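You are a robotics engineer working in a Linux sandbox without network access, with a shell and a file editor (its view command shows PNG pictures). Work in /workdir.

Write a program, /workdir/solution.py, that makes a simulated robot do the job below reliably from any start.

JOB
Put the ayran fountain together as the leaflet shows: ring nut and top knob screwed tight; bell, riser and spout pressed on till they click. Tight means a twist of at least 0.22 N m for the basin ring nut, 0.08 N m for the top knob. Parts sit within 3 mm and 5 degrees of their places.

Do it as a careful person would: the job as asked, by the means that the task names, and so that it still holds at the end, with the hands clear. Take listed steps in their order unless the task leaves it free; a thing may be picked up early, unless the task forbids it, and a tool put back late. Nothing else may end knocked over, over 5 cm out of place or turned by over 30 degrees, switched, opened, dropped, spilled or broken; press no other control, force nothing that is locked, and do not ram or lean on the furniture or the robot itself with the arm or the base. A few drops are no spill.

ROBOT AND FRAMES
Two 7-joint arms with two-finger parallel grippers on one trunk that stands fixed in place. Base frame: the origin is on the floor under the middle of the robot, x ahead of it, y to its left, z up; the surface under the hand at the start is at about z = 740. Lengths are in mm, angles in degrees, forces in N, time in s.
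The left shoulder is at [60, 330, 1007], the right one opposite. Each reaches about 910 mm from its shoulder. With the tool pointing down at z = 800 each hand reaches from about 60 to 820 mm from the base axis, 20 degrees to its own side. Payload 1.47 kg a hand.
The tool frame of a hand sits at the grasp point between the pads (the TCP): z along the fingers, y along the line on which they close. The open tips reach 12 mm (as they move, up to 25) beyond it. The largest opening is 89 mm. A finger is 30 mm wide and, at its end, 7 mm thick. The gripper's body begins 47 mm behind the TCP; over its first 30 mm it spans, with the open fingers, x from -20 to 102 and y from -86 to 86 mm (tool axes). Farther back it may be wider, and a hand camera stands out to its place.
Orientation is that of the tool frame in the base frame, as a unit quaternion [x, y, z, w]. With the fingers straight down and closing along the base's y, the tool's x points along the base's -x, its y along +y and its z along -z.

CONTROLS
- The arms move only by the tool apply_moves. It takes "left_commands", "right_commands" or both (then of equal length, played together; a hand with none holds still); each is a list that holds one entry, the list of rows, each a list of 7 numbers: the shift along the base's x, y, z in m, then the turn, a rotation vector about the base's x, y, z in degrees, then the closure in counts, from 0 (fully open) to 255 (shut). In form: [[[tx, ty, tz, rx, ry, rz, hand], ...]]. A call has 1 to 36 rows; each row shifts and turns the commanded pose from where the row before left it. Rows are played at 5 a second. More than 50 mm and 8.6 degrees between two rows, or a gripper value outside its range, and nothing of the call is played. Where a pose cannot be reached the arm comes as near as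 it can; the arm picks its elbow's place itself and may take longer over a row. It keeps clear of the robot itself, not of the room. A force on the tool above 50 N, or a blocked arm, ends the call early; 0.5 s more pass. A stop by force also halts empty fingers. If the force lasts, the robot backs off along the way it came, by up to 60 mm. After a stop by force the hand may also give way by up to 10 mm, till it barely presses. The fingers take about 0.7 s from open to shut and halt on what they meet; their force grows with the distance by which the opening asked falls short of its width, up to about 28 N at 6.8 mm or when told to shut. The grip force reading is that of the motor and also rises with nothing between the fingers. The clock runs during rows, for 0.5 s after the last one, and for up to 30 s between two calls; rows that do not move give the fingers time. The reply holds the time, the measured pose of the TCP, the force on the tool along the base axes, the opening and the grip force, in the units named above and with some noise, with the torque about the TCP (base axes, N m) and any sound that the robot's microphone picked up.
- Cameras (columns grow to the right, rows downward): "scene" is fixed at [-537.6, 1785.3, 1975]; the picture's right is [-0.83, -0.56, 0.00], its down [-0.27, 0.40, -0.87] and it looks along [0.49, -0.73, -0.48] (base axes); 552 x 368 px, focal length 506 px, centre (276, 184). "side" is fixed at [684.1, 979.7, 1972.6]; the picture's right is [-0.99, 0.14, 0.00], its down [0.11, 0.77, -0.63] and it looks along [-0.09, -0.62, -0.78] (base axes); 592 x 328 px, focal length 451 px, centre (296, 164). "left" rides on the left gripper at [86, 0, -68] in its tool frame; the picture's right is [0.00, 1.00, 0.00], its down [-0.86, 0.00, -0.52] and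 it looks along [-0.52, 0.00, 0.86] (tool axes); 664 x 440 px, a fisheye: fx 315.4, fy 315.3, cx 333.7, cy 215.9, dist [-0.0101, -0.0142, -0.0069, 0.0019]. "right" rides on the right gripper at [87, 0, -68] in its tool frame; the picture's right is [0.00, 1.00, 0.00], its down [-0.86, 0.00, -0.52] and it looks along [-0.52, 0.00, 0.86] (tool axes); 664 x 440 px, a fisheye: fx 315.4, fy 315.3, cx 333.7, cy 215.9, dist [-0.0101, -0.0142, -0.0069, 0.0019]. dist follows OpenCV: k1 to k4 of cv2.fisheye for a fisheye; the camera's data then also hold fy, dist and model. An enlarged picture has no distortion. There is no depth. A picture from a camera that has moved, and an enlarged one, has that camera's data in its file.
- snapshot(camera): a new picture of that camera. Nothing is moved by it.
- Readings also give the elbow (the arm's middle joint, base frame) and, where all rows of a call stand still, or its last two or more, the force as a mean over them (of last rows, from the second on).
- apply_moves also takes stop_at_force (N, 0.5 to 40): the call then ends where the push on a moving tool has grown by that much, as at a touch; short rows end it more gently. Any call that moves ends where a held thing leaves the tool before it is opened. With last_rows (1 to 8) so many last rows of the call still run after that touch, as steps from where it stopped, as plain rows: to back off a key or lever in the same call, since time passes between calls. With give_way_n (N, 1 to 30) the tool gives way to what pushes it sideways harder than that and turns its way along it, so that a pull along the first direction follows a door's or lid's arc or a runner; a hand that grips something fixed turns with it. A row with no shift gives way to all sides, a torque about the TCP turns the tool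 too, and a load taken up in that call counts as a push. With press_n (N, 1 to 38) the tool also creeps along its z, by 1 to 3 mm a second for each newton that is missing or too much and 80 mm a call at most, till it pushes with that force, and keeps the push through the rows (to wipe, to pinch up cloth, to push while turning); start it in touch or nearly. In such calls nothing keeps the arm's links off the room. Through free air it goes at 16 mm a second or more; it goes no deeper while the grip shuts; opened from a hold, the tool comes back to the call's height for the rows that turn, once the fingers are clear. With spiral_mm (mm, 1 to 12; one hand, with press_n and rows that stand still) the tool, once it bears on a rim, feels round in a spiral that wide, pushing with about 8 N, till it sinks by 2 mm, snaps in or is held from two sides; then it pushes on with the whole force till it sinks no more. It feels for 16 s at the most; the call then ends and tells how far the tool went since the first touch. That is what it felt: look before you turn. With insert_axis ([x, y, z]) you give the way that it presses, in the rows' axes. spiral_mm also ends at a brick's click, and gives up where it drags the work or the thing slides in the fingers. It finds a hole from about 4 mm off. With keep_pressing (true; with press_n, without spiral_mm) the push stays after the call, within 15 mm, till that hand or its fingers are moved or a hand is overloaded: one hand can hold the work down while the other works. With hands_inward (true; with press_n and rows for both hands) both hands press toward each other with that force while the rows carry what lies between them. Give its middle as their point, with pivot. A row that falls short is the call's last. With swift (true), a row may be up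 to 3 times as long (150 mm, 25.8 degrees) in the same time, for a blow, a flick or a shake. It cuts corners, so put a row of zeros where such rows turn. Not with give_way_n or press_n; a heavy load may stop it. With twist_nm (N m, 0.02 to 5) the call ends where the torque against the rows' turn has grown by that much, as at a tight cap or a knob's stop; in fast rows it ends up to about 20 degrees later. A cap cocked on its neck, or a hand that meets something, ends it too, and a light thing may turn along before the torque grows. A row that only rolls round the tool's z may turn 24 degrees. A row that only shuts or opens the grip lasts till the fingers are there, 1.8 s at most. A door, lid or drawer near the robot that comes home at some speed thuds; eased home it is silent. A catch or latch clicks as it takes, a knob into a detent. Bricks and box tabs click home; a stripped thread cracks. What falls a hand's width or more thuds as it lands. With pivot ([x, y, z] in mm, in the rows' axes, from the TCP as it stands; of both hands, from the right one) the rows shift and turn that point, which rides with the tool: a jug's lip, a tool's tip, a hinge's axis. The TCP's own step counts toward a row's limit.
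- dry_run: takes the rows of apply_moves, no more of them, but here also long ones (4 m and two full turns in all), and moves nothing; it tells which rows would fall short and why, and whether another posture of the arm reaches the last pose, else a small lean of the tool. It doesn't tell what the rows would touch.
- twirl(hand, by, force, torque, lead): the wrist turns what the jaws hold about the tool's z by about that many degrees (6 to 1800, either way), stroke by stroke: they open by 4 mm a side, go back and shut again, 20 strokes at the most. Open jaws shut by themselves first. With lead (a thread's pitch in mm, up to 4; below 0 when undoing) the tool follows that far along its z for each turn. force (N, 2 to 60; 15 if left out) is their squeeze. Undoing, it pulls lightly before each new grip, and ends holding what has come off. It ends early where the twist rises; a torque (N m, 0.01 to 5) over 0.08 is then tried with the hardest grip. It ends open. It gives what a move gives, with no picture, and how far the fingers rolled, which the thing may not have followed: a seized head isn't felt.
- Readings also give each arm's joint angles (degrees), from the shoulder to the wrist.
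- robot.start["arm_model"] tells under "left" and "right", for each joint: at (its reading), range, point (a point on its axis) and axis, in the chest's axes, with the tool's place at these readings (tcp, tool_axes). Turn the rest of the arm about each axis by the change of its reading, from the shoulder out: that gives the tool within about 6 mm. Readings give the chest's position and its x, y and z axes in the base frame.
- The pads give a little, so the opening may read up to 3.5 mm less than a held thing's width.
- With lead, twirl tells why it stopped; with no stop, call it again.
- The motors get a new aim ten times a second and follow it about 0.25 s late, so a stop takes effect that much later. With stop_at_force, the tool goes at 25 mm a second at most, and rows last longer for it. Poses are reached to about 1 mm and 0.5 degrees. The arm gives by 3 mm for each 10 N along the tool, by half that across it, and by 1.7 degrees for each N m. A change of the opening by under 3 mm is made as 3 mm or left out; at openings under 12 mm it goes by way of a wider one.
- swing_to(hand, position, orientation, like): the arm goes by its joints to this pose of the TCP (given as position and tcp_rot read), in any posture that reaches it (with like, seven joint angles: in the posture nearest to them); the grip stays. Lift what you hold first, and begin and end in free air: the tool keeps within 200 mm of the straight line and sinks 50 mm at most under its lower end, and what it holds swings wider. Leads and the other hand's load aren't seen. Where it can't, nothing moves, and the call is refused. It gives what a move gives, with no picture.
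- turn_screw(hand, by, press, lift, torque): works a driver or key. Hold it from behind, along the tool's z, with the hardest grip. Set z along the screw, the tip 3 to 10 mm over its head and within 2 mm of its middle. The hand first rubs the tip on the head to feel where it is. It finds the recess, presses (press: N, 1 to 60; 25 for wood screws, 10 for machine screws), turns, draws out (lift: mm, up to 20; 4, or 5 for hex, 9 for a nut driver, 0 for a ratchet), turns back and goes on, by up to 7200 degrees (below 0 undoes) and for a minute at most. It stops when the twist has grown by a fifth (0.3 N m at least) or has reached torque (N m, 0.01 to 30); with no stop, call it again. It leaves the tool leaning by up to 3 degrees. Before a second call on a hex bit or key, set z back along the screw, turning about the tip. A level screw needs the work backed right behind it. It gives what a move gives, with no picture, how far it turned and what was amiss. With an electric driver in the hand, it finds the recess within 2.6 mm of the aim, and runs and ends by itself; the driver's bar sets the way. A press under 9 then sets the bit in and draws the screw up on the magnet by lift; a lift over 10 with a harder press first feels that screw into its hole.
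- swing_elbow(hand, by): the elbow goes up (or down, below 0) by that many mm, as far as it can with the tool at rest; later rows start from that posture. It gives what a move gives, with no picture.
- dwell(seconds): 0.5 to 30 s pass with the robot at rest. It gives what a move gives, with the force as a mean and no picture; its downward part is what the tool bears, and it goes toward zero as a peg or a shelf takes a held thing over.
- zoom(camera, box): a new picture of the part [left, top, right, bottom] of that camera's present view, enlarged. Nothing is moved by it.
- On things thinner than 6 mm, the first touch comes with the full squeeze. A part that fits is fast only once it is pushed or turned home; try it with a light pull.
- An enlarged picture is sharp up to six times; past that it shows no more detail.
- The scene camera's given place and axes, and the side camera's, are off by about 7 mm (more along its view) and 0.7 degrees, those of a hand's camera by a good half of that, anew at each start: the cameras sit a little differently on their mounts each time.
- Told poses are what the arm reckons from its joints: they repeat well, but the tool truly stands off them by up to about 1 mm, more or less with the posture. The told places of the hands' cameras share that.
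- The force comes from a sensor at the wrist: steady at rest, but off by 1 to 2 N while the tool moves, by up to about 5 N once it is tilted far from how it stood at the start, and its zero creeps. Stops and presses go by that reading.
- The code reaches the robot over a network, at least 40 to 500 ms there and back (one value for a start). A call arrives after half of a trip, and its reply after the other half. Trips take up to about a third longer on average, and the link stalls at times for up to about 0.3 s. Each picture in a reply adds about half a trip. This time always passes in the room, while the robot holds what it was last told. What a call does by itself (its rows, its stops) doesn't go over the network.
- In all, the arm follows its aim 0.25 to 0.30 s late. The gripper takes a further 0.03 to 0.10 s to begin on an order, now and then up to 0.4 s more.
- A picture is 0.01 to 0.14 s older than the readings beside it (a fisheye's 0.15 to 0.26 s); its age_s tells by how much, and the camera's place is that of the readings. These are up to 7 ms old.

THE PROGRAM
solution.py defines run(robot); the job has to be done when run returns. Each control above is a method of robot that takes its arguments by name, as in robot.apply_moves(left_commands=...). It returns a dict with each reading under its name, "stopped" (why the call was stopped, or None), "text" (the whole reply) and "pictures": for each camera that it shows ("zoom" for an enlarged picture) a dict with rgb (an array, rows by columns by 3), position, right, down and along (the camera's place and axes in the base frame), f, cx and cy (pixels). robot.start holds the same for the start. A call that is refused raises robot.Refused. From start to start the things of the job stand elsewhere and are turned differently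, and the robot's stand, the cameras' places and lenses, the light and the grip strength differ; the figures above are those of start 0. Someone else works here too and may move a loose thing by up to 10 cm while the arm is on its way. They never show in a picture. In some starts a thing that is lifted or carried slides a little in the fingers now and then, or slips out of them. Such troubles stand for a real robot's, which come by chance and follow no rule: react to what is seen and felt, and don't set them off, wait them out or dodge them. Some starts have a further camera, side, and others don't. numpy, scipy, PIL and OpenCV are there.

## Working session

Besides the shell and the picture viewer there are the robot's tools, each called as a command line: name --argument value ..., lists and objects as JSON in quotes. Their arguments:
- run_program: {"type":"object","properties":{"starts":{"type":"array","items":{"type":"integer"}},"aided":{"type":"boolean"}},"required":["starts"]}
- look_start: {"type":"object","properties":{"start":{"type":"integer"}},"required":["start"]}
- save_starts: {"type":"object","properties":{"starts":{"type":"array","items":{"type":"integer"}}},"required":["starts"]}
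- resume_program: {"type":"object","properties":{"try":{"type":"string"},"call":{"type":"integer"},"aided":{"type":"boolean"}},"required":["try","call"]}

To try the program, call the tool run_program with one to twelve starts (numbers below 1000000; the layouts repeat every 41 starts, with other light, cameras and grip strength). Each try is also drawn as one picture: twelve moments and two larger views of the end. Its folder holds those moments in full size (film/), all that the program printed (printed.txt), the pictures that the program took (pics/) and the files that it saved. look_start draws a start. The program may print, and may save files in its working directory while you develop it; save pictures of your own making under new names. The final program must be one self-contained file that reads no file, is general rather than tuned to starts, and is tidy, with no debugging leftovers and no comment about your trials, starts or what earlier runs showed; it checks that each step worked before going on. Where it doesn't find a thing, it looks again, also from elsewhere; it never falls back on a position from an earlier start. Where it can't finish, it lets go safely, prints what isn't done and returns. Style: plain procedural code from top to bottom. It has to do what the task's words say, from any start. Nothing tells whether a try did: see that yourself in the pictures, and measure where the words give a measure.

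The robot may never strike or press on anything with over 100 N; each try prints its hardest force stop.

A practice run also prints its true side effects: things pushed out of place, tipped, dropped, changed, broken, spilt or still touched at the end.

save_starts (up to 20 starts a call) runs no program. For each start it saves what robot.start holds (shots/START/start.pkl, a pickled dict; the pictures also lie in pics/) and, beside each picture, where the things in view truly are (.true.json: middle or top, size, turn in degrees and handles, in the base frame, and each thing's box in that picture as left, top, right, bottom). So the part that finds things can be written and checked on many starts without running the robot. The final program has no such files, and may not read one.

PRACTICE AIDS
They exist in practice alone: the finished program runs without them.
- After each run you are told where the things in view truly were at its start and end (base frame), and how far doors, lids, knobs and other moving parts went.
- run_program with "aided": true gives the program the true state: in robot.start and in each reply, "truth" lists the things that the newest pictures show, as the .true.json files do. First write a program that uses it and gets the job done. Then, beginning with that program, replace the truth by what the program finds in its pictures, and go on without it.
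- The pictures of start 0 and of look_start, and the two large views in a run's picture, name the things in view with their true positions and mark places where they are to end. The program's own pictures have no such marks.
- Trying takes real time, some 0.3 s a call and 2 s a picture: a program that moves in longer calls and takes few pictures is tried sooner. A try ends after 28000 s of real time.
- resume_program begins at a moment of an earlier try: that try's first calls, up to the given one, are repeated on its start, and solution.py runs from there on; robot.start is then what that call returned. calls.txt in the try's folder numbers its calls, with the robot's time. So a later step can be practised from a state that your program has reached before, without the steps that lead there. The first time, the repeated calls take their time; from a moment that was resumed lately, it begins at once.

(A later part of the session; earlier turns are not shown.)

View /workdir/runs/057_start143/film.png

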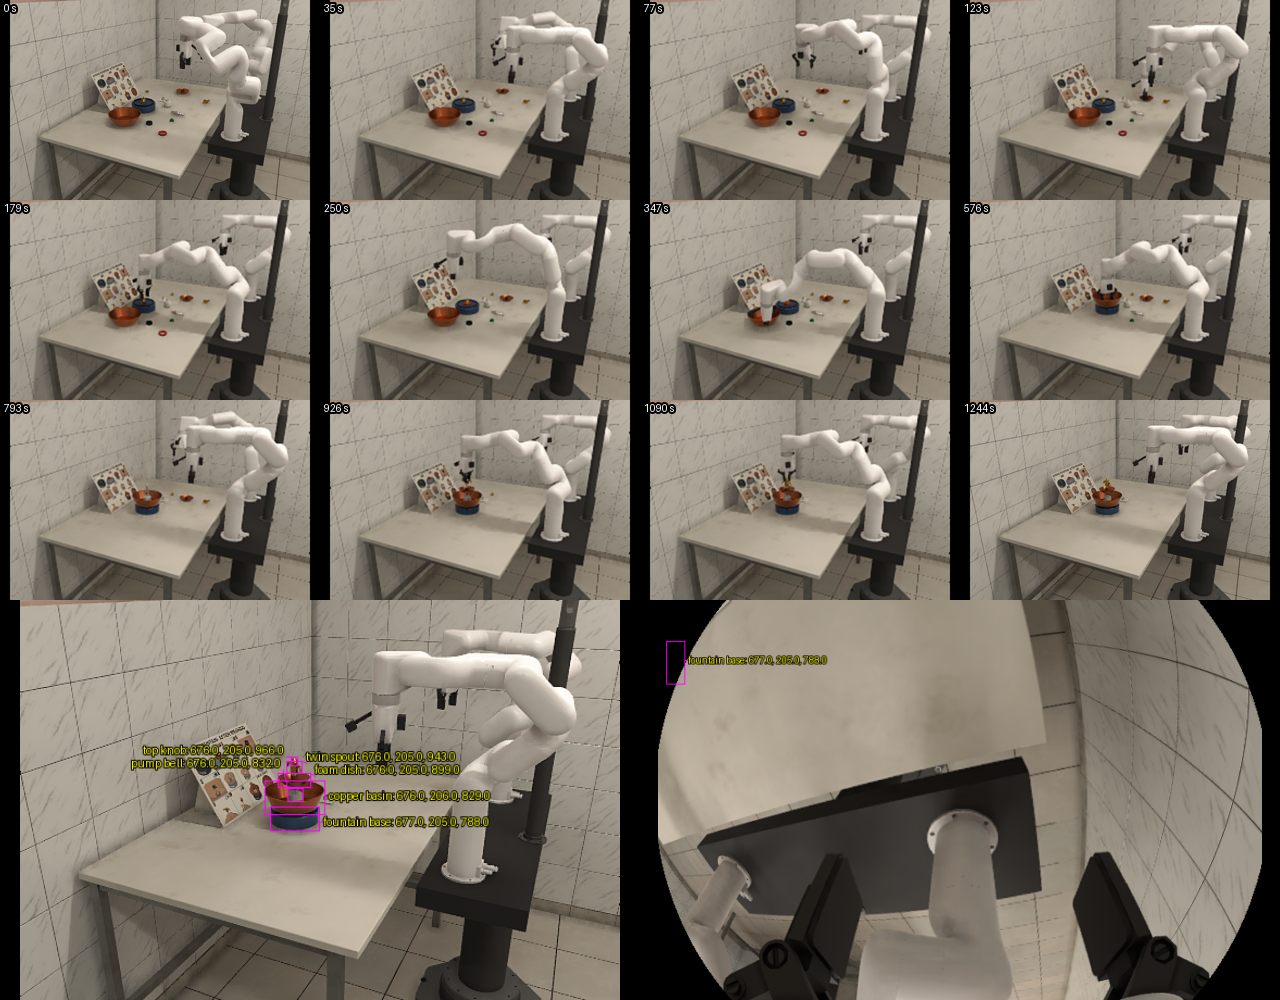

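```bash
cd /workdir && cat src/60_plan.py
```

```text
# ------------------------------------------------------------------ planning
def cloud(name):
    """Points all over a thing's surface, in its own frame."""
    if name in job.clouds:
        return job.clouds[name]
    if name == "leaflet":
        sheet = [y * Y + w * UP_THE_SHEET for y in np.linspace(-210, 210, 43) for w in np.linspace(0, 300, 31)]
        prop = [(x, y, z) for y in (-210, 210) for x in range(10, 191, 10) for z in range(0, min(265, 2 * x), 10)]
        points = [sheet, prop]
    else:
        corners = np.array(THINGS[name]["profile"], float)
        gap = np.clip(corners[:, 0].max() / 12, 3, 7)
        points = []
        for a, b in zip(corners, np.roll(corners, -1, 0)):
            for r, z in np.linspace(a, b, int(np.linalg.norm(b - a) / gap) + 1, endpoint=False):
                around = np.linspace(0, 2 * np.pi, 4 * int(1.5 * r / gap + 1), endpoint=False)
                points.append(np.c_[r * np.cos(around), r * np.sin(around), z + 0 * around])
        for a, b, radius in rods_of(name):
            for centre in np.linspace(a, b, int(np.linalg.norm(b - a) / gap) + 2):
                points.append(centre + radius * np.vstack([np.eye(3), -np.eye(3)]) if radius else [centre])
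    job.clouds[name] = np.vstack(points)
    return job.clouds[name]


def size(name):
    """The radius of the ball that holds the thing."""
    return np.linalg.norm(cloud(name) - Z * height(name) / 2, axis=1).max()


def grounded(name, frame):
    return shifted(frame, Z * (TABLE - carry(frame, cloud(name))[:, 2].min()))


def tipped(name, frame, tilt):
    """The pose of a part that has been tipped to this tilt about its lowest point."""
    points = carry(frame, cloud(name))
    foot = pose(points[points[:, 2].argmin()]) @ turn(Z, heading(frame[:3, 2]))
    return grounded(name, foot @ turn(Y, tilt - angle(frame[:3, 2], Z)) @ inverse(foot) @ frame)


def righted(name, frame):
    """The pose in which an upset part is let go, so that it settles nearer to upright."""
    return tipped(name, frame, nearest_rest(name, frame)[3])


def settled(name, frame):
    """Where a part that is let go at this pose comes to rest."""
    rest = nearest_rest(name, frame)
    spot = np.r_[middle(name, tipped(name, frame, rest[1]))[:2], TABLE]
    axis = 2 if 0 < rest[1] < 170 else 0
    return resting(name, spot, heading(frame[:3, axis]) - heading(resting(name, spot, 0, rest)[:3, axis]), rest)


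def surroundings(things, without=()):
    return np.vstack([(0, 0, 0)] + [carry(frame, cloud(name)) for name, frame in things.items() if name not in without])


def seat(name, base):
    return shifted(base, Z * THINGS[name]["seat"])


def is_on(name):
    """Whether the thing was last seen upright on the fountain's axis."""
    if name not in job.at:
        return False
    return np.linalg.norm((job.at[name] - job.at["base"])[:2, 3]) < 8 and angle(job.at[name][:3, 2], Z) < 10


def gap_to_boxes(frame, boxes, points):
    """The least distance, up to 30 mm, from the points to boxes that are given in the frame."""
    local = carry(inverse(frame), points)
    local = local[((local > boxes[:, 0].min(0) - 30) & (local < boxes[:, 1].max(0) + 30)).all(1)][:, None]
    outside = np.maximum(np.maximum(boxes[:, 0] - local, local - boxes[:, 1]), 0)
    return np.sqrt((outside ** 2).sum(2).min(initial=900))


def lowest(frame, boxes):
    return frame[2, 3] + (boxes * frame[2, :3]).min(1).sum(1).min()


def room(hand, frame, opening, points, sweep=0.0):
    """The gap between the points and the arm, which comes to this pose along the tool's z."""
    boxes = hand_boxes(opening)
    boxes[:, 0, 2] -= sweep
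    wrist, _, forearm, _ = posture(hand, frame[:3, 3], frame[:3, 2])
    arm = min(np.linalg.norm(points - wrist + back * forearm, axis=1).min(initial=600) for back in (0, 90)) - 70
    return min(gap_to_boxes(frame, boxes, points), arm)


def backed(frame, distance):
    return frame @ pose(-distance * Z)


def awkward(name, grip):
    """Whether the hand has little room round this grip, but for the way along its fingers."""
    by_the_basin = "basin" in job.built and np.linalg.norm((grip - job.at["base"])[:2, 3]) < 150
    return by_the_basin or name in job.strays or name in job.cramped


def withdrawn(name, grip):
    """Where the hand goes first with the part."""
    return backed(grip, 100) if awkward(name, grip) else shifted(grip, 50 * Z)


def cover(grip, stretch, end):
    """How much of the line through these points lies between the pads."""
    local = carry(inverse(grip), stretch)
    return np.linalg.norm(stretch[-1] - stretch[0]) * np.mean((np.abs(local[:, 0]) < 14) & (local[:, 2] < end - 0.8))


def pinches(name, frame, leaning):
    """Tool poses that take the thing across its axis, as (pose, thickness, length that the pads cover)."""
    thickness, low, high = THINGS[name]["grip"]
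    end = tip(thickness)
    pitches = range(-50, 51, 10) if leaning else (0,)
    if lies(frame):
        yaws, floor = heading(frame[:3, 2]) + np.array([0, 180]), TABLE + 2.5
        rolls, slides = ((0, -10, 10, -18, 18, -26, 26), range(-24, 25, 4)) if leaning else ((0,), (0,))
        low, high = (low, high) if leaning else (THINGS[name]["share"] - 30, THINGS[name]["share"])
    else:
        yaws = heading(frame[:3, 1]) + np.arange(0, 360, 180 if name == "spout" else 15)
        floor = frame[2, 3] + low + (1.6 if leaning else 2.2)
        rolls, slides = (0,), (0, -5, 5, -9, 9, -11.5, 11.5) if leaning else (0,)
    stretch = carry(frame, np.outer(np.linspace(low, high, 24), Z))
    fingers = hand_boxes(thickness + 10)
    fingers[:, 1, 2] += end - tip(thickness + 10)
    results = []
    for yaw, roll, pitch in product(yaws, rolls, pitches):
        tilted = pose(stretch.mean(0)) @ turn(Z, yaw) @ turn(X, roll) @ turn(Y, 180 + pitch)
        for slide in slides:
            grip = tilted @ pose(slide * X)
            grip = backed(grip, (lowest(grip, fingers[[0, 1, 4, 5]]) - floor) / grip[2, 2])
            covered = cover(grip, stretch, end)
            if covered >= 3.5:
                results.append((grip, thickness, covered - 0.1 * abs(slide)))
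    return results


def wall_pinches(frame):
    """Tool poses that take the basin by its wall."""
    thickness, wall = THINGS["basin"]["grip"][0], aimed((87, 0, 25), (-0.38, 0, -0.925), Y)
    return [(backed(frame @ turn(Z, yaw) @ wall @ turn(Z, flip), tip(thickness)), thickness, 20)
            for yaw in range(0, 360, 10) for flip in (0, 180)]


def end_pinches(name, frame):
    """Tool poses that take a lying part along its axis, which lets the hand lean far over."""
    low, high, clear = THINGS[name]["ends"]
    grips = [frame @ turn(Z, lean) @ aimed((-clear, 0, (low + high) / 2), X, side * Y) @ pose(slide * X)
             for lean in range(0, 360, 10) for side in (-1, 1) for slide in (0, -8, 8)]
    return [(backed(grip, tip(high - low)), high - low, 3) for grip in grips if angle(grip[:3, 2], -Z) < 56]


def stray_pinches(name, frame):
    """Tool poses that take a part however it has fallen, the finger tips staying above its lowest point."""
    thing = THINGS[name]
    holds = [thing["grip"]] + [(thickness, a[2], b[2]) for thickness, a, b in filter(None, [thing.get("purchase")])]
    turns = [frame @ turn(Z, yaw) @ turn(Y, pitch) for yaw, pitch in product(range(0, 360, 15), range(0, 360, 10))]
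    results = end_pinches(name, frame) if "ends" in thing else []
    for thickness, low, high in holds:
        stretch, end = carry(frame, np.outer(np.linspace(low, high, 25), Z)), tip(thickness)
        for turned, centre, slide, depth in product([turned for turned in turns if turned[2, 2] < -0.7],
                                                    stretch[2::10], (0, -10, 10), (4, 9)):
            grip = pose(centre, turned[:3, :3]) @ pose((slide, 0, depth - end))
            results.append((grip, thickness, cover(grip, stretch, end) - 0.1 * abs(slide)))
    foot = carry(frame, cloud(name))[:, 2].min()
    return [(grip, thickness, covered) for grip, thickness, covered in results
            if covered >= 3 and lowest(grip, hand_boxes(thickness)) > foot + 1.5]


def rough_pinches(name, frame):
    """Tool poses that get the pads' corners on a cramped part anyhow; it may turn as they shut."""
    points, results = carry(frame, cloud(name)), []
    foot = points[:, 2].min()
    for yaw, pitch, slide, rise in product(range(0, 360, 10), range(-54, 55, 6), range(-30, 31, 3), (2, 5, 9, 14)):
        grip = pose(middle(name, frame)) @ turn(Z, yaw) @ turn(Y, 180 + pitch) @ pose(slide * X)
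        tips = backed(grip, (grip[2, 3] - 15 * abs(grip[2, 0]) - foot - rise) / grip[2, 2])
        local = carry(inverse(tips), points)
        depth = np.minimum(14.5 - np.abs(local[:, 0]), -local[:, 2])
        local, depth = local[depth > 0], depth[depth > 0]
        if len(local) > 9 and np.ptp(local[:, 1]) < 68:
            low, high = local[:, 1].min(), local[:, 1].max()
            a, b = (np.argmax(depth * (np.abs(local[:, 1] - side) < 1)) for side in (low, high))
            bite = min(depth[a], depth[b]) - 0.15 * np.linalg.norm((local[a] - local[b])[::2])
            if bite > 0.5:
                results.append((tips @ pose((0, (low + high) / 2, -tip(high - low))), high - low, 2 * bite))
    return results


def righting_pinches(name, frame, leaning):
    """Tool poses that take an upset part; unless they are to lean freely, they can set it down righted too."""
    thickness, *ends = THINGS[name]["purchase"]
    stretch, end = carry(frame, np.linspace(*ends, 24)), tip(thickness)
    moves = np.array([np.eye(4)] + [righted(name, frame) @ inverse(frame)] * (not leaning))
    boxes = hand_boxes(thickness + 10)
    boxes[:, 1, 2] += end - tip(thickness + 10)
    results = []
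    for flip, pitch, slide in product((0, 180), range(-55, 56, 5), range(-12, 13, 4)):
        grip = pose(stretch.mean(0)) @ turn(Z, heading(frame[:3, 2]) + flip) @ turn(Y, 180 + pitch) @ pose(slide * X)
        if angle((moves @ grip)[:, :3, 2], -Z).max() < 56:
            depths = [(TABLE + 2.5 - lowest(held, boxes)) / held[2, 2] for held in moves @ grip]
            grip = backed(grip, -min(14 - end, *depths))
            covered = cover(grip, stretch, end)
            if covered >= 3.5:
                results.append((grip, thickness, covered - 0.1 * abs(slide)))
    return results


def best_grip(hand, name, frame, others, leaning, near=None):
    """The easiest way for the hand to take the thing from among the other points, or None."""
    if name == "basin":
        options = wall_pinches(frame)
    elif name in job.cramped:
        options = rough_pinches(name, frame)
    elif name in job.strays:
        options = stray_pinches(name, frame)
    elif upset(name, frame):
        options = righting_pinches(name, frame, leaning)
    else:
        options = pinches(name, frame, leaning) + (end_pinches(name, frame) if leaning and lies(frame) else [])
    grips = np.array([grip for grip, _, _ in options]).reshape(-1, 4, 4)
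    strains = np.maximum(strain(hand, grips), strain(hand, shifted(grips, 60 * Z)))
    costs = (angle(grips[:, :3, 2], -Z) + 25 * strains ** 2 + 0.03 * np.abs(roll_of(hand, grips))
             - 3 * np.minimum([covered for _, _, covered in options], 10))
    if near:
        costs += 0.3 * angle(grips[:, :3, 0], near.pose[:3, 0])
    own = carry(frame, cloud(name))
    others = others[np.linalg.norm(others - frame[:3, 3], axis=1) < 600]
    best = None
    for k in np.argsort(costs):
        grip, thickness, _ = options[k]
        if best and costs[k] >= best.cost:
            break
        if strains[k] >= 1 or gap_to_boxes(grip, hand_boxes(thickness + 9), others[::13]) < 2:
            continue
        if name != "basin" and gap_to_boxes(grip, hand_boxes(thickness + 4), own) < 0.8:
            continue
        for spare, cost in ((20, 0), (14, 1), (9, 6)):
            boxes = hand_boxes(thickness + spare)
            gap = min(room(hand, grip, thickness + spare, others, 70),
                      room(hand, withdrawn(name, grip), thickness, others))
            cost += costs[k] + 3 * max(0, 12 - gap)
            free = gap >= 3 - (name in job.cramped) and lowest(grip, boxes) > TABLE + 1
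            if free and gap_to_boxes(grip, boxes, own) > 0.8 and (not best or cost < best.cost):
                best = SimpleNamespace(hand=hand, cost=cost, pose=grip, thickness=thickness, opening=thickness + spare)
    return best


def taker(name, frame):
    """The hand that takes a part that rests like this: the nearer one rights it, the helper turns it."""
    return BUILDER if not lies(frame) or upset(name, frame) and frame[1, 3] > 0 else HELPER


def at_turn_of(name):
    """All that will be in the way when it is this part's turn, or till then."""
    things = {**job.at, **{earlier: seat(earlier, job.site) for earlier in ["base"] + ORDER[:ORDER.index(name)]}}
    track = [carry(frame, cloud("base")) for frame in np.linspace(job.at["base"], job.site, 4)]
    return np.vstack([surroundings(things, [name]), *track[:3 * (apart(job.at["base"], job.site) > 10)]])


def is_handy(name, frame):
    """Whether a part that rests like this can be taken for its next step when its turn comes."""
    others = at_turn_of(name)
    free = cKDTree(others).query(carry(frame, cloud(name)))[0].min() > 3
    return free and best_grip(taker(name, frame), name, frame, others, False)


def free_spot(hand):
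    """Where the hand should set down its load, if possible so that it can be taken there for its next step."""
    name, rest, opening = job.held[hand].name, job.held[hand].rest, job.held[hand].opening
    points = np.vstack([surroundings(job.at), at_turn_of(name), *job.blocked])
    centre = middle(name, rest) * (1, 1, 0)
    radius = np.linalg.norm((carry(rest, cloud(name)) - centre)[:, :2], axis=1).max()
    spots = np.array([centre[:2], *product(*(np.arange(low, high, 20) for low, high in job.zone.T))])
    margin = cKDTree(points[:, :2]).query(spots)[0] - radius
    wide = margin > min(12, margin.max() - 5)
    spots, margin = spots[wide], margin[wide]
    frames = np.array([pose((*spot, 0)) @ turn(Z, yaw) @ pose(-centre) @ rest
                       for spot in spots for yaw in range(0, 360, 30)])
    grips = frames @ inverse(job.held[hand].hold)
    strains = np.maximum(strain(hand, grips), strain(hand, shifted(grips, 50 * Z)))
    inside = np.abs(spots[:, None] - job.zone).min((1, 2))
    fall = inverse(rest) @ settled(name, rest)
    first, clear = taker(name, rest @ fall), []
    for next_hand in (first, hand):
        distance = np.linalg.norm(spots - job.shoulder[next_hand][:2], axis=1)
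        costs = 40 * strains ** 2 + 0.03 * np.abs(roll_of(hand, grips)) + np.repeat(
            0.06 * np.linalg.norm(spots - centre[:2], axis=1) + 0.6 * np.maximum(0, 60 - margin)
            + 0.4 * np.maximum(0, np.abs(distance - 480) - 130) + 0.1 * np.maximum(0, 100 - inside), 12)
        for k in np.argsort(costs + 1e3 * (strains >= 0.9))[:150]:
            if strains[k] < 0.9 and room(hand, grips[k], opening, points, 70) > 8:
                clear.append(frames[k])
                if (is_handy(name, frames[k] @ fall) if next_hand == first
                        else best_grip(hand, name, frames[k] @ fall, points, False)):
                    return frames[k]
    if not clear:
        raise Trouble("no free spot for the %s" % name)
    return clear[0]


def choose_site():
    """Where to build: on the spot if the builder reaches it, or else where the base is most easily slid."""
    base = job.at["base"]
    stretch = base[:2, 3] - job.shoulder[BUILDER][:2]
    if np.linalg.norm(stretch) < 650 or "basin" in job.built:
        return base
    shifts = grid(X, Y, 300, 15)
    shifts = shifts[np.abs(np.linalg.norm(stretch + shifts[:, :2], axis=1) - 520) < 100]
    tracks = base[:2, 3] + shifts[:, None, :2] * np.linspace(0.1, 1, 10)[:, None]
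    costs = 0.1 * np.linalg.norm(shifts, axis=1)
    for name in set(job.at) - set(job.built):
        gaps = cKDTree(carry(job.at[name], cloud(name))[:, :2]).query(tracks)[0]
        costs += (gaps.min(1) < 92) * {"stand": 1000, "leaflet": 1000, "basin": 40}.get(name, 8)
        costs += (gaps[:, -1] < 115) * 8
    return shifted(base, shifts[costs.argmin()])


def raised(hand, frame, level):
    """The pose lifted to the level, and drawn toward the shoulder as far as the arm needs."""
    frame = shifted(frame, Z * max(0, level - frame[2, 3]))
    while posture(hand, frame[:3, 3], frame[:3, 2])[1] > 638:
        frame = shifted(frame, 5 * unit((job.shoulder[hand] - frame[:3, 3]) * (1, 1, 0)))
    return frame


def route(hand, goal):
    """Poses that bring the hand and its load to the goal, well over all that lies about."""
    points = surroundings(job.at)
    tree, start, opening = cKDTree(points), tool(hand), width(hand)
    load = carry(job.held[hand].hold, cloud(job.held[hand].name)) if hand in job.held else np.zeros((1, 3))
    load = load[::len(load) // 400 + 1]
    far = np.linalg.norm(goal[:2, 3] - start[:2, 3]) > 40
    away = unit((start[:3, 3] - points[tree.query(start[:3, 3] + 30 * Z)[1]]) * (1, 1, 0) + 1e-9)
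    best = (-np.inf, None, 0)
    for sidestep, level in product((0, 50), TABLE + np.array([0, 120, 160, 200, 250, 300, 360])):
        if sidestep and best[2] > 1:
            break
        frames, roll, aside = [start], present_roll(hand), shifted(start, sidestep * away)
        for stop in (aside, raised(hand, aside, level), raised(hand, goal, level), goal):
            if not np.allclose(stop, frames[-1], atol=0.01):
                frames += glide(hand, frames[-1], stop, roll)
                roll = roll_of(hand, stop)
        gaps = [min(room(hand, frame, opening, points),
                    tree.query(carry(frame, load), distance_upper_bound=30)[0].min()) for frame in frames]
        across = [frame for frame in frames
                  if min(np.linalg.norm(frame[:2, 3] - end[:2, 3]) for end in (start, goal)) > 15]
        over = min([min(lowest(frame, hand_boxes(opening)), carry(frame, load)[:, 2].min()) for frame in across],
                   default=np.inf) - TABLE
        worth = min(20, min(gaps) + 20 - min(20, gaps[0], gaps[-1])) - max(0, 72 - over) * far
        if worth > best[0] + 1:
            best = (worth, frames[1:], min(gaps))
        if worth > 19:
            break
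    if best[2] < 1 < min(gaps[0], gaps[-1]):
        raise Trouble("no clear way for the %s arm" % hand)
    return best[1]
```

run_program --starts '[145,146,147,148,149,150,151,152,153,154,155,156]'

```text
start 145: the program ran to its end; ended at 1119 s after 478 calls; force stops 0; side effects: none; picture: runs/058_start145/film.png
truly, at the start (base frame, mm): fountain base middle [581.0, 85.0, 788.0], turned -94.0 degrees; basin gasket middle [751.0, 189.0, 744.0], turned 135.0 degrees; copper basin middle [690.0, 426.0, 770.0], turned 35.0 degrees; pump impeller middle [378.0, 269.0, 749.0], turned -159.0 degrees; foam dish middle [642.0, -321.0, 756.0], turned 6.0 degrees; basin ring nut middle [432.0, 130.0, 748.0], turned 47.0 degrees; pump bell middle [420.0, -25.0, 770.0], turned -23.0 degrees; riser tube middle [737.0, 92.0, 753.0], turned 130.0 degrees; twin spout middle [450.0, -173.0, 754.0], turned -82.0 degrees; top knob middle [559.0, -116.0, 751.0], turned -85.0 degrees; tube stand middle [655.0, -125.0, 751.0], turned -90.0 degrees
truly, at the end (base frame, mm): fountain base middle [581.0, 85.0, 788.0], turned -94.0 degrees; basin gasket middle [581.0, 85.0, 794.0], turned 135.0 degrees; copper basin middle [581.0, 85.0, 829.0], turned 6.0 degrees; pump impeller middle [581.0, 84.0, 831.0], turned 179.0 degrees; foam dish middle [581.0, 84.0, 900.0], turned 70.0 degrees; basin ring nut middle [581.0, 85.0, 810.0], turned 34.0 degrees; pump bell middle [581.0, 85.0, 833.0], turned -16.0 degrees; riser tube middle [581.0, 85.0, 894.0], turned -53.0 degrees; twin spout middle [581.0, 85.0, 944.0], turned 135.0 degrees; top knob middle [581.0, 85.0, 966.0], turned 105.0 degrees
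Starting over: the basin is not as it was
Starting over: the dish slipped out of the fingers
Starting over: the knob slipped out of the fingers
The fountain is put together.

start 146: the program ran to its end; ended at 1927 s after 694 calls; force stops 0; side effects: none; picture: runs/058_start146/film.png
truly, at the start (base frame, mm): fountain base middle [700.0, 61.0, 788.0], turned 120.0 degrees; basin gasket middle [533.0, 104.0, 744.0], turned 145.0 degrees; copper basin middle [711.0, 315.0, 770.0], turned -79.0 degrees; pump impeller middle [530.0, 381.0, 749.0], turned -113.0 degrees; foam dish middle [683.0, -309.0, 756.0], turned -69.0 degrees; basin ring nut middle [362.0, 313.0, 748.0], turned 39.0 degrees; pump bell middle [490.0, -16.0, 770.0], turned -40.0 degrees; riser tube middle [447.0, -254.0, 753.0], turned -74.0 degrees; twin spout middle [440.0, -137.0, 754.0], turned -150.0 degrees; top knob middle [617.0, -198.0, 751.0], turned -172.0 degrees; tube stand middle [655.0, -125.0, 751.0], turned -90.0 degrees
truly, at the end (base frame, mm): fountain base middle [637.0, 77.0, 788.0], turned 118.0 degrees; basin gasket middle [637.0, 77.0, 794.0], turned 176.0 degrees; copper basin middle [636.0, 77.0, 829.0], turned -86.0 degrees; pump impeller middle [637.0, 77.0, 831.0], turned -151.0 degrees; foam dish middle [636.0, 77.0, 899.0], turned -10.0 degrees; basin ring nut middle [637.0, 77.0, 810.0], turned 144.0 degrees; pump bell middle [637.0, 77.0, 833.0], turned -46.0 degrees; riser tube middle [637.0, 77.0, 893.0], turned -119.0 degrees; twin spout middle [637.0, 77.0, 943.0], turned 162.0 degrees; top knob middle [637.0, 77.0, 966.0], turned 108.0 degrees
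Starting over: the basin does not sit in the fingers as it should
Starting over: the ring nut slipped out of the fingers
Starting over: the ring nut is not fast
Starting over: the ring nut slipped out of the fingers
Starting over: the knob slipped out of the fingers
The fountain is put together.

start 147: the program ran to its end; ended at 1527 s after 626 calls; force stops 0; side effects: none; picture: runs/058_start147/film.png
truly, at the start (base frame, mm): fountain base middle [410.0, 234.0, 788.0], turned 0.0 degrees; basin gasket middle [477.0, 17.0, 744.0], turned 139.0 degrees; copper basin middle [728.0, 428.0, 770.0], turned -176.0 degrees; pump impeller middle [355.0, 379.0, 749.0], turned -38.0 degrees; foam dish middle [747.0, -241.0, 756.0], turned 29.0 degrees; basin ring nut middle [708.0, 186.0, 748.0], turned -119.0 degrees; pump bell middle [592.0, 90.0, 770.0], turned 163.0 degrees; riser tube middle [547.0, -142.0, 753.0], turned -24.0 degrees; twin spout middle [390.0, -181.0, 754.0], turned -142.0 degrees; top knob middle [558.0, 18.0, 751.0], turned -93.0 degrees; tube stand middle [655.0, -75.0, 751.0], turned -90.0 degrees
truly, at the end (base frame, mm): fountain base middle [410.0, 234.0, 788.0], turned 0.0 degrees; basin gasket middle [410.0, 234.0, 794.0], turned -178.0 degrees; copper basin middle [411.0, 235.0, 829.0], turned 154.0 degrees; pump impeller middle [411.0, 234.0, 831.0], turned -94.0 degrees; foam dish middle [411.0, 235.0, 900.0], turned 105.0 degrees; basin ring nut middle [410.0, 234.0, 810.0], turned -131.0 degrees; pump bell middle [410.0, 234.0, 833.0], turned 179.0 degrees; riser tube middle [410.0, 234.0, 894.0], turned -111.0 degrees; twin spout middle [410.0, 234.0, 944.0], turned -36.0 degrees; top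 knob middle [410.0, 234.0, 966.0], turned -105.0 degrees
Starting over: the spout slipped out of the fingers
Starting over: the knob slipped out of the fingers
The fountain is put together.

start 148: the program ran to its end; ended at 1093 s after 438 calls; force stops 0; side effects: none; picture: runs/058_start148/film.png
truly, at the start (base frame, mm): fountain base middle [551.0, 152.0, 788.0], turned -161.0 degrees; basin gasket middle [745.0, 41.0, 744.0], turned -172.0 degrees; copper basin middle [678.0, 447.0, 770.0], turned -88.0 degrees; pump impeller middle [460.0, 509.0, 749.0], turned -68.0 degrees; foam dish middle [668.0, -227.0, 756.0], turned 86.0 degrees; basin ring nut middle [485.0, 359.0, 748.0], turned 166.0 degrees; pump bell middle [546.0, -124.0, 770.0], turned -116.0 degrees; riser tube middle [486.0, -276.0, 753.0], turned 125.0 degrees; twin spout middle [440.0, -152.0, 754.0], turned -135.0 degrees; top knob middle [578.0, -8.0, 751.0], turned 162.0 degrees; tube stand middle [655.0, -25.0, 751.0], turned -90.0 degrees
truly, at the end (base frame, mm): fountain base middle [551.0, 152.0, 788.0], turned -161.0 degrees; basin gasket middle [551.0, 152.0, 794.0], turned 23.0 degrees; copper basin middle [551.0, 152.0, 829.0], turned -114.0 degrees; pump impeller middle [551.0, 152.0, 831.0], turned -67.0 degrees; foam dish middle [552.0, 152.0, 899.0], turned -166.0 degrees; basin ring nut middle [551.0, 152.0, 810.0], turned 138.0 degrees; pump bell middle [552.0, 152.0, 832.0], turned -95.0 degrees; riser tube middle [552.0, 152.0, 893.0], turned -141.0 degrees; twin spout middle [552.0, 152.0, 943.0], turned 144.0 degrees; top knob middle [552.0, 152.0, 966.0], turned -142.0 degrees
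The fountain is put together.

start 149: the program ran to its end; ended at 1051 s after 462 calls; force stops 0; side effects: none; picture: runs/058_start149/film.png
truly, at the start (base frame, mm): fountain base middle [464.0, 20.0, 788.0], turned 176.0 degrees; basin gasket middle [688.0, 144.0, 744.0], turned -110.0 degrees; copper basin middle [675.0, 323.0, 770.0], turned -91.0 degrees; pump impeller middle [498.0, 269.0, 749.0], turned -108.0 degrees; foam dish middle [803.0, -245.0, 756.0], turned -57.0 degrees; basin ring nut middle [353.0, 196.0, 748.0], turned -124.0 degrees; pump bell middle [665.0, -309.0, 770.0], turned 168.0 degrees; riser tube middle [510.0, 159.0, 753.0], turned -80.0 degrees; twin spout middle [478.0, -255.0, 754.0], turned -124.0 degrees; top knob middle [657.0, 42.0, 751.0], turned -61.0 degrees
truly, at the end (base frame, mm): fountain base middle [464.0, 20.0, 788.0], turned 176.0 degrees; basin gasket middle [463.0, 19.0, 794.0], turned -65.0 degrees; copper basin middle [464.0, 20.0, 829.0], turned -136.0 degrees; pump impeller middle [464.0, 19.0, 831.0], turned -95.0 degrees; foam dish middle [464.0, 19.0, 900.0], turned -97.0 degrees; basin ring nut middle [464.0, 20.0, 810.0], turned -168.0 degrees; pump bell middle [464.0, 20.0, 833.0], turned -146.0 degrees; riser tube middle [464.0, 20.0, 894.0], turned -131.0 degrees; twin spout middle [464.0, 20.0, 944.0], turned 105.0 degrees; top knob middle [464.0, 20.0, 966.0], turned -164.0 degrees
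Starting over: the fingers missed the bell
The fountain is put together.

start 150: the program ran to its end; ended at 1032 s after 434 calls; force stops 0; side effects: none; picture: runs/058_start150/film.png
truly, at the start (base frame, mm): fountain base middle [530.0, 32.0, 788.0], turned 177.0 degrees; basin gasket middle [468.0, 210.0, 744.0], turned -62.0 degrees; copper basin middle [638.0, 248.0, 770.0], turned -176.0 degrees; pump impeller middle [535.0, 470.0, 749.0], turned 11.0 degrees; foam dish middle [584.0, -379.0, 756.0], turned 117.0 degrees; basin ring nut middle [354.0, 73.0, 748.0], turned -46.0 degrees; pump bell middle [398.0, -148.0, 770.0], turned -13.0 degrees; riser tube middle [791.0, 35.0, 753.0], turned 83.0 degrees; twin spout middle [576.0, -260.0, 754.0], turned 177.0 degrees; top knob middle [553.0, -200.0, 751.0], turned -112.0 degrees; tube stand middle [655.0, -175.0, 751.0], turned -90.0 degrees
truly, at the end (base frame, mm): fountain base middle [530.0, 32.0, 788.0], turned 177.0 degrees; basin gasket middle [530.0, 31.0, 794.0], turned -75.0 degrees; copper basin middle [531.0, 31.0, 829.0], turned 154.0 degrees; pump impeller middle [530.0, 32.0, 831.0], turned -8.0 degrees; foam dish middle [531.0, 32.0, 900.0], turned -172.0 degrees; basin ring nut middle [530.0, 32.0, 810.0], turned -26.0 degrees; pump bell middle [530.0, 32.0, 833.0], turned 3.0 degrees; riser tube middle [530.0, 32.0, 894.0], turned -158.0 degrees; twin spout middle [530.0, 32.0, 944.0], turned 123.0 degrees; top knob middle [530.0, 32.0, 966.0], turned -162.0 degrees
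The fountain is put together.

start 151: the program ran to its end; ended at 1291 s after 500 calls; force stops 0; side effects: none; picture: runs/058_start151/film.png
truly, at the start (base frame, mm): fountain base middle [676.0, -38.0, 788.0], turned -44.0 degrees; basin gasket middle [376.0, 177.0, 744.0], turned -38.0 degrees; copper basin middle [728.0, 338.0, 770.0], turned -160.0 degrees; pump impeller middle [507.0, 379.0, 749.0], turned -104.0 degrees; foam dish middle [686.0, -348.0, 756.0], turned 17.0 degrees; basin ring nut middle [689.0, 135.0, 748.0], turned -56.0 degrees; pump bell middle [406.0, -336.0, 770.0], turned 69.0 degrees; riser tube middle [486.0, 45.0, 753.0], turned 137.0 degrees; twin spout middle [538.0, -272.0, 754.0], turned -31.0 degrees; top knob middle [387.0, -69.0, 751.0], turned 146.0 degrees; tube stand middle [655.0, -225.0, 751.0], turned -90.0 degrees
truly, at the end (base frame, mm): fountain base middle [592.0, 3.0, 788.0], turned -41.0 degrees; basin gasket middle [592.0, 3.0, 794.0], turned -9.0 degrees; copper basin middle [593.0, 3.0, 829.0], turned 171.0 degrees; pump impeller middle [592.0, 3.0, 831.0], turned -132.0 degrees; foam dish middle [592.0, 3.0, 899.0], turned 154.0 degrees; basin ring nut middle [592.0, 3.0, 810.0], turned -144.0 degrees; pump bell middle [593.0, 3.0, 832.0], turned 135.0 degrees; riser tube middle [593.0, 3.0, 893.0], turned -129.0 degrees; twin spout middle [593.0, 3.0, 943.0], turned 151.0 degrees; top knob middle [593.0, 3.0, 966.0], turned -113.0 degrees
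Starting over: the fingers missed the impeller
The fountain is put together.

start 152: the program ran to its end; ended at 1408 s after 508 calls; force stops 0; side effects: none; picture: runs/058_start152/film.png
truly, at the start (base frame, mm): fountain base middle [688.0, 87.0, 788.0], turned -89.0 degrees; basin gasket middle [548.0, -31.0, 744.0], turned 114.0 degrees; copper basin middle [713.0, 329.0, 770.0], turned -87.0 degrees; pump impeller middle [548.0, 195.0, 749.0], turned -124.0 degrees; foam dish middle [758.0, -274.0, 756.0], turned -14.0 degrees; basin ring nut middle [357.0, 334.0, 748.0], turned -111.0 degrees; pump bell middle [474.0, 64.0, 770.0], turned 147.0 degrees; riser tube middle [879.0, -151.0, 753.0], turned 163.0 degrees; twin spout middle [524.0, -231.0, 754.0], turned -108.0 degrees; top knob middle [558.0, 102.0, 751.0], turned 127.0 degrees; tube stand middle [759.0, -114.0, 751.0], turned -103.0 degrees
truly, at the end (base frame, mm): fountain base middle [641.0, 88.0, 788.0], turned -92.0 degrees; basin gasket middle [641.0, 88.0, 794.0], turned 83.0 degrees; copper basin middle [641.0, 88.0, 829.0], turned -67.0 degrees; pump impeller middle [641.0, 88.0, 831.0], turned -96.0 degrees; foam dish middle [641.0, 88.0, 899.0], turned 35.0 degrees; basin ring nut middle [641.0, 88.0, 810.0], turned -155.0 degrees; pump bell middle [641.0, 88.0, 832.0], turned 154.0 degrees; riser tube middle [641.0, 88.0, 893.0], turned -153.0 degrees; twin spout middle [641.0, 88.0, 943.0], turned 150.0 degrees; top knob middle [641.0, 88.0, 966.0], turned -134.0 degrees
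Starting over: the basin slipped out of the fingers
The fountain is put together.

start 153: the program ran to its end; ended at 1346 s after 522 calls; force stops 0; side effects: none; picture: runs/058_start153/film.png
truly, at the start (base frame, mm): fountain base middle [714.0, -128.0, 788.0], turned 57.0 degrees; basin gasket middle [500.0, -268.0, 744.0], turned 3.0 degrees; copper basin middle [626.0, 267.0, 770.0], turned -161.0 degrees; pump impeller middle [459.0, -191.0, 749.0], turned 43.0 degrees; foam dish middle [382.0, -397.0, 756.0], turned -16.0 degrees; basin ring nut middle [563.0, 65.0, 748.0], turned 132.0 degrees; pump bell middle [766.0, -352.0, 770.0], turned 164.0 degrees; riser tube middle [434.0, -559.0, 753.0], turned -125.0 degrees; twin spout middle [658.0, -439.0, 754.0], turned 146.0 degrees; top knob middle [531.0, -440.0, 751.0], turned 112.0 degrees; tube stand middle [655.0, -325.0, 751.0], turned -90.0 degrees
truly, at the end (base frame, mm): fountain base middle [559.0, -52.0, 788.0], turned 26.0 degrees; basin gasket middle [559.0, -52.0, 794.0], turned 95.0 degrees; copper basin middle [559.0, -52.0, 829.0], turned 168.0 degrees; pump impeller middle [559.0, -53.0, 831.0], turned 31.0 degrees; foam dish middle [559.0, -52.0, 900.0], turned 53.0 degrees; basin ring nut middle [559.0, -52.0, 810.0], turned 43.0 degrees; pump bell middle [559.0, -52.0, 833.0], turned -147.0 degrees; riser tube middle [559.0, -52.0, 894.0], turned -96.0 degrees; twin spout middle [559.0, -52.0, 944.0], turned 136.0 degrees; top knob middle [559.0, -52.0, 966.0], turned -161.0 degrees
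Starting over: the base is not as it was
Starting over: the knob slipped out of the fingers
The fountain is put together.

start 154: the program ran to its end; ended at 1324 s after 493 calls; force stops 1, the hardest at 64 N; side effects: none; picture: runs/058_start154/film.png
truly, at the start (base frame, mm): fountain base middle [681.0, -25.0, 788.0], turned -124.0 degrees; basin gasket middle [445.0, 84.0, 744.0], turned 84.0 degrees; copper basin middle [615.0, 308.0, 770.0], turned 139.0 degrees; pump impeller middle [510.0, 11.0, 749.0], turned -172.0 degrees; foam dish middle [612.0, -469.0, 756.0], turned -65.0 degrees; basin ring nut middle [366.0, 142.0, 748.0], turned 114.0 degrees; pump bell middle [555.0, -281.0, 770.0], turned 56.0 degrees; riser tube middle [449.0, -237.0, 753.0], turned 143.0 degrees; twin spout middle [494.0, -99.0, 754.0], turned 117.0 degrees; top knob middle [385.0, -94.0, 751.0], turned 107.0 degrees; tube stand middle [655.0, -225.0, 751.0], turned -90.0 degrees
truly, at the end (base frame, mm): fountain base middle [611.0, 55.0, 788.0], turned -132.0 degrees; basin gasket middle [611.0, 55.0, 794.0], turned 169.0 degrees; copper basin middle [612.0, 55.0, 829.0], turned 122.0 degrees; pump impeller middle [611.0, 54.0, 831.0], turned -133.0 degrees; foam dish middle [612.0, 54.0, 899.0], turned -34.0 degrees; basin ring nut middle [611.0, 55.0, 810.0], turned 99.0 degrees; pump bell middle [612.0, 55.0, 832.0], turned 117.0 degrees; riser tube middle [612.0, 55.0, 893.0], turned 159.0 degrees; twin spout middle [612.0, 55.0, 943.0], turned 133.0 degrees; top knob middle [612.0, 55.0, 966.0], turned -100.0 degrees
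Starting over: the riser does not sit in the fingers as it should
Starting over: the right arm did not get there (None)
Starting over: the right arm did not get there (stopped in row 14 (right hand): the arm was blocked; the commanded pose is now the measured one)
Starting over: the right arm did not get there (None)
Starting over: the right arm did not get there (stopped in row 14 (right hand): the force on the tool passed its limit at 64 N (the readings are from after the stop); the commanded pose is now the measured one)
Starting over: the riser slipped out of the fingers
The fountain is put together.

start 155: the program ran to its end; ended at 1113 s after 453 calls; force stops 0; side effects: none; picture: runs/058_start155/film.png
truly, at the start (base frame, mm): fountain base middle [622.0, 24.0, 788.0], turned -95.0 degrees; basin gasket middle [773.0, 74.0, 744.0], turned 119.0 degrees; copper basin middle [677.0, 316.0, 770.0], turned -54.0 degrees; pump impeller middle [472.0, 190.0, 749.0], turned -145.0 degrees; foam dish middle [703.0, -385.0, 756.0], turned 78.0 degrees; basin ring nut middle [448.0, 116.0, 748.0], turned -87.0 degrees; pump bell middle [542.0, -143.0, 770.0], turned -120.0 degrees; riser tube middle [533.0, -338.0, 753.0], turned -180.0 degrees; twin spout middle [441.0, -422.0, 754.0], turned -4.0 degrees; top knob middle [429.0, -13.0, 751.0], turned 19.0 degrees; tube stand middle [655.0, -175.0, 751.0], turned -90.0 degrees
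truly, at the end (base frame, mm): fountain base middle [622.0, 24.0, 788.0], turned -95.0 degrees; basin gasket middle [622.0, 24.0, 794.0], turned 43.0 degrees; copper basin middle [622.0, 23.0, 829.0], turned -83.0 degrees; pump impeller middle [622.0, 23.0, 831.0], turned 177.0 degrees; foam dish middle [622.0, 24.0, 899.0], turned 126.0 degrees; basin ring nut middle [622.0, 24.0, 810.0], turned -146.0 degrees; pump bell middle [622.0, 24.0, 832.0], turned -109.0 degrees; riser tube middle [622.0, 24.0, 893.0], turned -123.0 degrees; twin spout middle [622.0, 24.0, 943.0], turned 136.0 degrees; top knob middle [622.0, 24.0, 966.0], turned -119.0 degrees
Starting over: the fingers missed the riser
The fountain is put together.

start 156: the program ran to its end; ended at 1113 s after 405 calls; force stops 0; side effects: none; picture: runs/058_start156/film.png
truly, at the start (base frame, mm): fountain base middle [619.0, 64.0, 788.0], turned 179.0 degrees; basin gasket middle [494.0, 293.0, 744.0], turned 142.0 degrees; copper basin middle [757.0, 305.0, 770.0], turned 99.0 degrees; pump impeller middle [776.0, 92.0, 749.0], turned 171.0 degrees; foam dish middle [688.0, -373.0, 756.0], turned -138.0 degrees; basin ring nut middle [475.0, -93.0, 748.0], turned -122.0 degrees; pump bell middle [481.0, -189.0, 770.0], turned -176.0 degrees; riser tube middle [581.0, -143.0, 753.0], turned -131.0 degrees; twin spout middle [781.0, -53.0, 754.0], turned 8.0 degrees; top knob middle [414.0, 2.0, 751.0], turned 117.0 degrees; tube stand middle [705.0, -175.0, 751.0], turned -90.0 degrees
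truly, at the end (base frame, mm): fountain base middle [619.0, 64.0, 788.0], turned 179.0 degrees; basin gasket middle [619.0, 64.0, 794.0], turned 112.0 degrees; copper basin middle [619.0, 65.0, 829.0], turned 83.0 degrees; pump impeller middle [619.0, 65.0, 831.0], turned 84.0 degrees; foam dish middle [620.0, 64.0, 900.0], turned -77.0 degrees; basin ring nut middle [619.0, 64.0, 810.0], turned -127.0 degrees; pump bell middle [619.0, 64.0, 833.0], turned -156.0 degrees; riser tube middle [619.0, 64.0, 894.0], turned -116.0 degrees; twin spout middle [619.0, 64.0, 944.0], turned 143.0 degrees; top knob middle [619.0, 64.0, 966.0], turned -51.0 degrees
The fountain is put together.
```

```bash
cd /workdir
awk '{printf "%s:%s:%s  ", $1,$2,substr($4,1,5)} NR%8==0{print ""}' runs/058_start154/calls.txt | sed -n 24,48p; ls runs/058_start154/pics | tr '\n' ' ' | sed 's/[^ ]*json //g' | cut -c1-2500; ls runs/058_start154/film
```

```text
185:594.7:zoom  186:597.5:apply  187:601.9:apply  188:602.4:zoom  189:604.0:apply  190:605.8:apply  191:608.2:apply  192:609.8:apply  
193:611.4:apply  194:613.6:apply  195:619.8:apply  196:620.3:zoom  197:621.4:zoom  198:623.8:apply  199:626.2:apply  200:633.2:apply  
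201:635.8:apply  202:637.1:swing  203:638.4:apply  204:640.9:apply  205:641.3:zoom  206:644.9:apply  207:647.7:swing  208:649.1:apply  
209:652.1:swing  210:656.7:apply  211:657.1:zoom  212:658.8:apply  213:660.5:apply  214:662.9:apply  215:664.5:apply  216:666.1:apply  
217:668.2:apply  218:675.9:apply  219:676.3:zoom  220:678.4:apply  221:684.8:apply  222:685.9:apply  223:690.5:apply  224:691.7:apply  
225:695.5:apply  226:696.6:apply  227:700.6:apply  228:701.8:apply  229:704.9:apply  230:706.0:apply  231:709.4:apply  232:711.2:swing  
233:713.0:apply  234:716.0:swing  235:722.4:apply  236:722.8:zoom  237:724.9:zoom  238:726.0:zoom  239:726.8:zoom  240:730.1:zoom  
241:735.5:zoom  242:740.1:zoom  243:742.5:zoom  244:747.3:apply  245:747.7:zoom  246:751.3:swing  247:753.7:swing  248:759.3:apply  
249:759.7:zoom  250:760.5:zoom  251:763.6:swing  252:765.2:apply  253:767.5:swing  254:772.0:apply  255:772.5:zoom  256:774.2:apply  
257:776.0:apply  258:778.3:apply  259:779.8:apply  260:781.4:apply  261:783.5:apply  262:789.5:apply  263:790.0:zoom  264:792.1:apply  
265:794.5:swing  266:799.6:apply  267:800.0:zoom  268:802.1:apply  269:806.0:apply  270:807.7:apply  271:809.4:apply  272:811.0:apply  
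273:812.4:apply  274:814.9:apply  275:817.9:apply  276:820.5:swing  277:826.5:apply  278:826.9:zoom  279:827.9:zoom  280:830.2:apply  
281:832.5:apply  282:834.0:apply  283:835.7:apply  284:837.3:apply  285:839.0:apply  286:840.7:apply  287:843.5:apply  288:846.1:apply  
289:847.2:swing  290:848.8:apply  291:851.3:apply  292:852.5:swing  293:853.9:apply  294:856.5:apply  295:857.0:zoom  296:859.1:apply  
297:864.3:apply  298:864.7:zoom  299:866.4:apply  300:868.1:apply  301:870.5:apply  302:872.1:apply  303:873.7:apply  304:875.9:apply  
305:879.7:apply  306:880.2:zoom  307:881.2:zoom  308:883.7:apply  309:886.1:apply  310:887.8:apply  311:889.3:apply  312:891.0:apply  
313:892.5:apply  314:900.8:apply  315:903.1:apply  316:904.8:apply  317:907.3:apply  318:907.8:zoom  319:911.5:apply  320:914.2:swing  
321:915.6:apply  322:917.9:swing  323:922.1:apply  324:922.7:zoom  325:924.6:apply  326:926.4:apply  327:928.7:apply  328:930.8:apply  
329:932.3:apply  330:934.5:apply  331:943.7:apply  332:945.4:apply  333:945.9:zoom  334:947.8:apply  335:950.2:swing  336:955.1:apply  
337:955.5:zoom  338:957.6:apply  339:960.1:apply  340:961.7:apply  341:963.3:apply  342:965.0:apply  343:966.6:apply  344:968.1:apply  
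345:969.5:apply  346:971.8:apply  347:974.5:apply  348:977.3:swing  349:982.2:apply  350:982.6:zoom  351:983.8:zoom  352:986.0:apply  
353:988.3:apply  354:989.9:apply  355:991.5:apply  356:993.0:apply  357:994.6:apply  358:996.2:apply  359:1000.0:apply  360:1001.3:apply  
361:1003.1:apply  362:1004.6:apply  363:1006.1:apply  364:1007.7:apply  365:1009.4:apply  366:1011.0:apply  367:1012.5:apply  368:1015.2:apply  
369:1016.4:swing  370:1018.9:apply  371:1020.0:swing  372:1021.6:apply  373:1024.2:apply  374:1024.7:zoom  375:1027.7:apply  376:1030.4:swing  
377:1031.7:apply  378:1034.7:swing  379:1040.7:apply  380:1041.1:zoom  381:1042.9:apply  382:1044.7:apply  383:1047.1:apply  384:1048.8:apply  
000_left.png 000_right.png 000_scene.png 000_side.png 001_zoom.png 002_zoom.png 017_zoom.png 018_zoom.png 019_zoom.png 020_zoom.png 022_zoom.png 023_zoom.png 024_zoom.png 025_zoom.png 027_zoom.png 029_zoom.png 031_zoom.png 032_zoom.png 034_zoom.png 037_zoom.png 044_zoom.png 045_zoom.png 049_zoom.png 059_zoom.png 072_zoom.png 082_zoom.png 093_zoom.png 102_zoom.png 115_zoom.png 125_zoom.png 128_zoom.png 137_zoom.png 138_zoom.png 147_zoom.png 150_zoom.png 159_zoom.png 160_zoom.png 167_zoom.png 170_zoom.png 179_zoom.png 180_zoom.png 204_zoom.png 206_zoom.png 209_zoom.png 218_zoom.png 219_zoom.png 225_zoom.png 228_zoom.png 237_zoom.png 238_zoom.png 246_zoom.png 253_zoom.png 261_zoom.png 280_zoom.png 281_zoom.png 282_zoom.png 283_zoom.png 284_zoom.png 285_zoom.png 286_zoom.png 287_zoom.png 289_zoom.png 293_zoom.png 294_zoom.png 300_zoom.png 308_zoom.png 312_zoom.png 324_zoom.png 325_zoom.png 342_zoom.png 345_zoom.png 353_zoom.png 354_zoom.png 366_zoom.png 372_zoom.png 382_zoom.png 386_zoom.png 399_zoom.png 400_zoom.png 424_zoom.png 430_zoom.png 439_zoom.png 443_zoom.png 454_zoom.png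 462_zoom.png 470_zoom.png 471_zoom.png 544_zoom.png 
00_0s.png
01_44s.png
02_83s.png
03_128s.png
04_184s.png
05_260s.png
06_325s.png
07_579s.png
08_802s.png
09_995s.png
10_1162s.png
11_1324s.png
```

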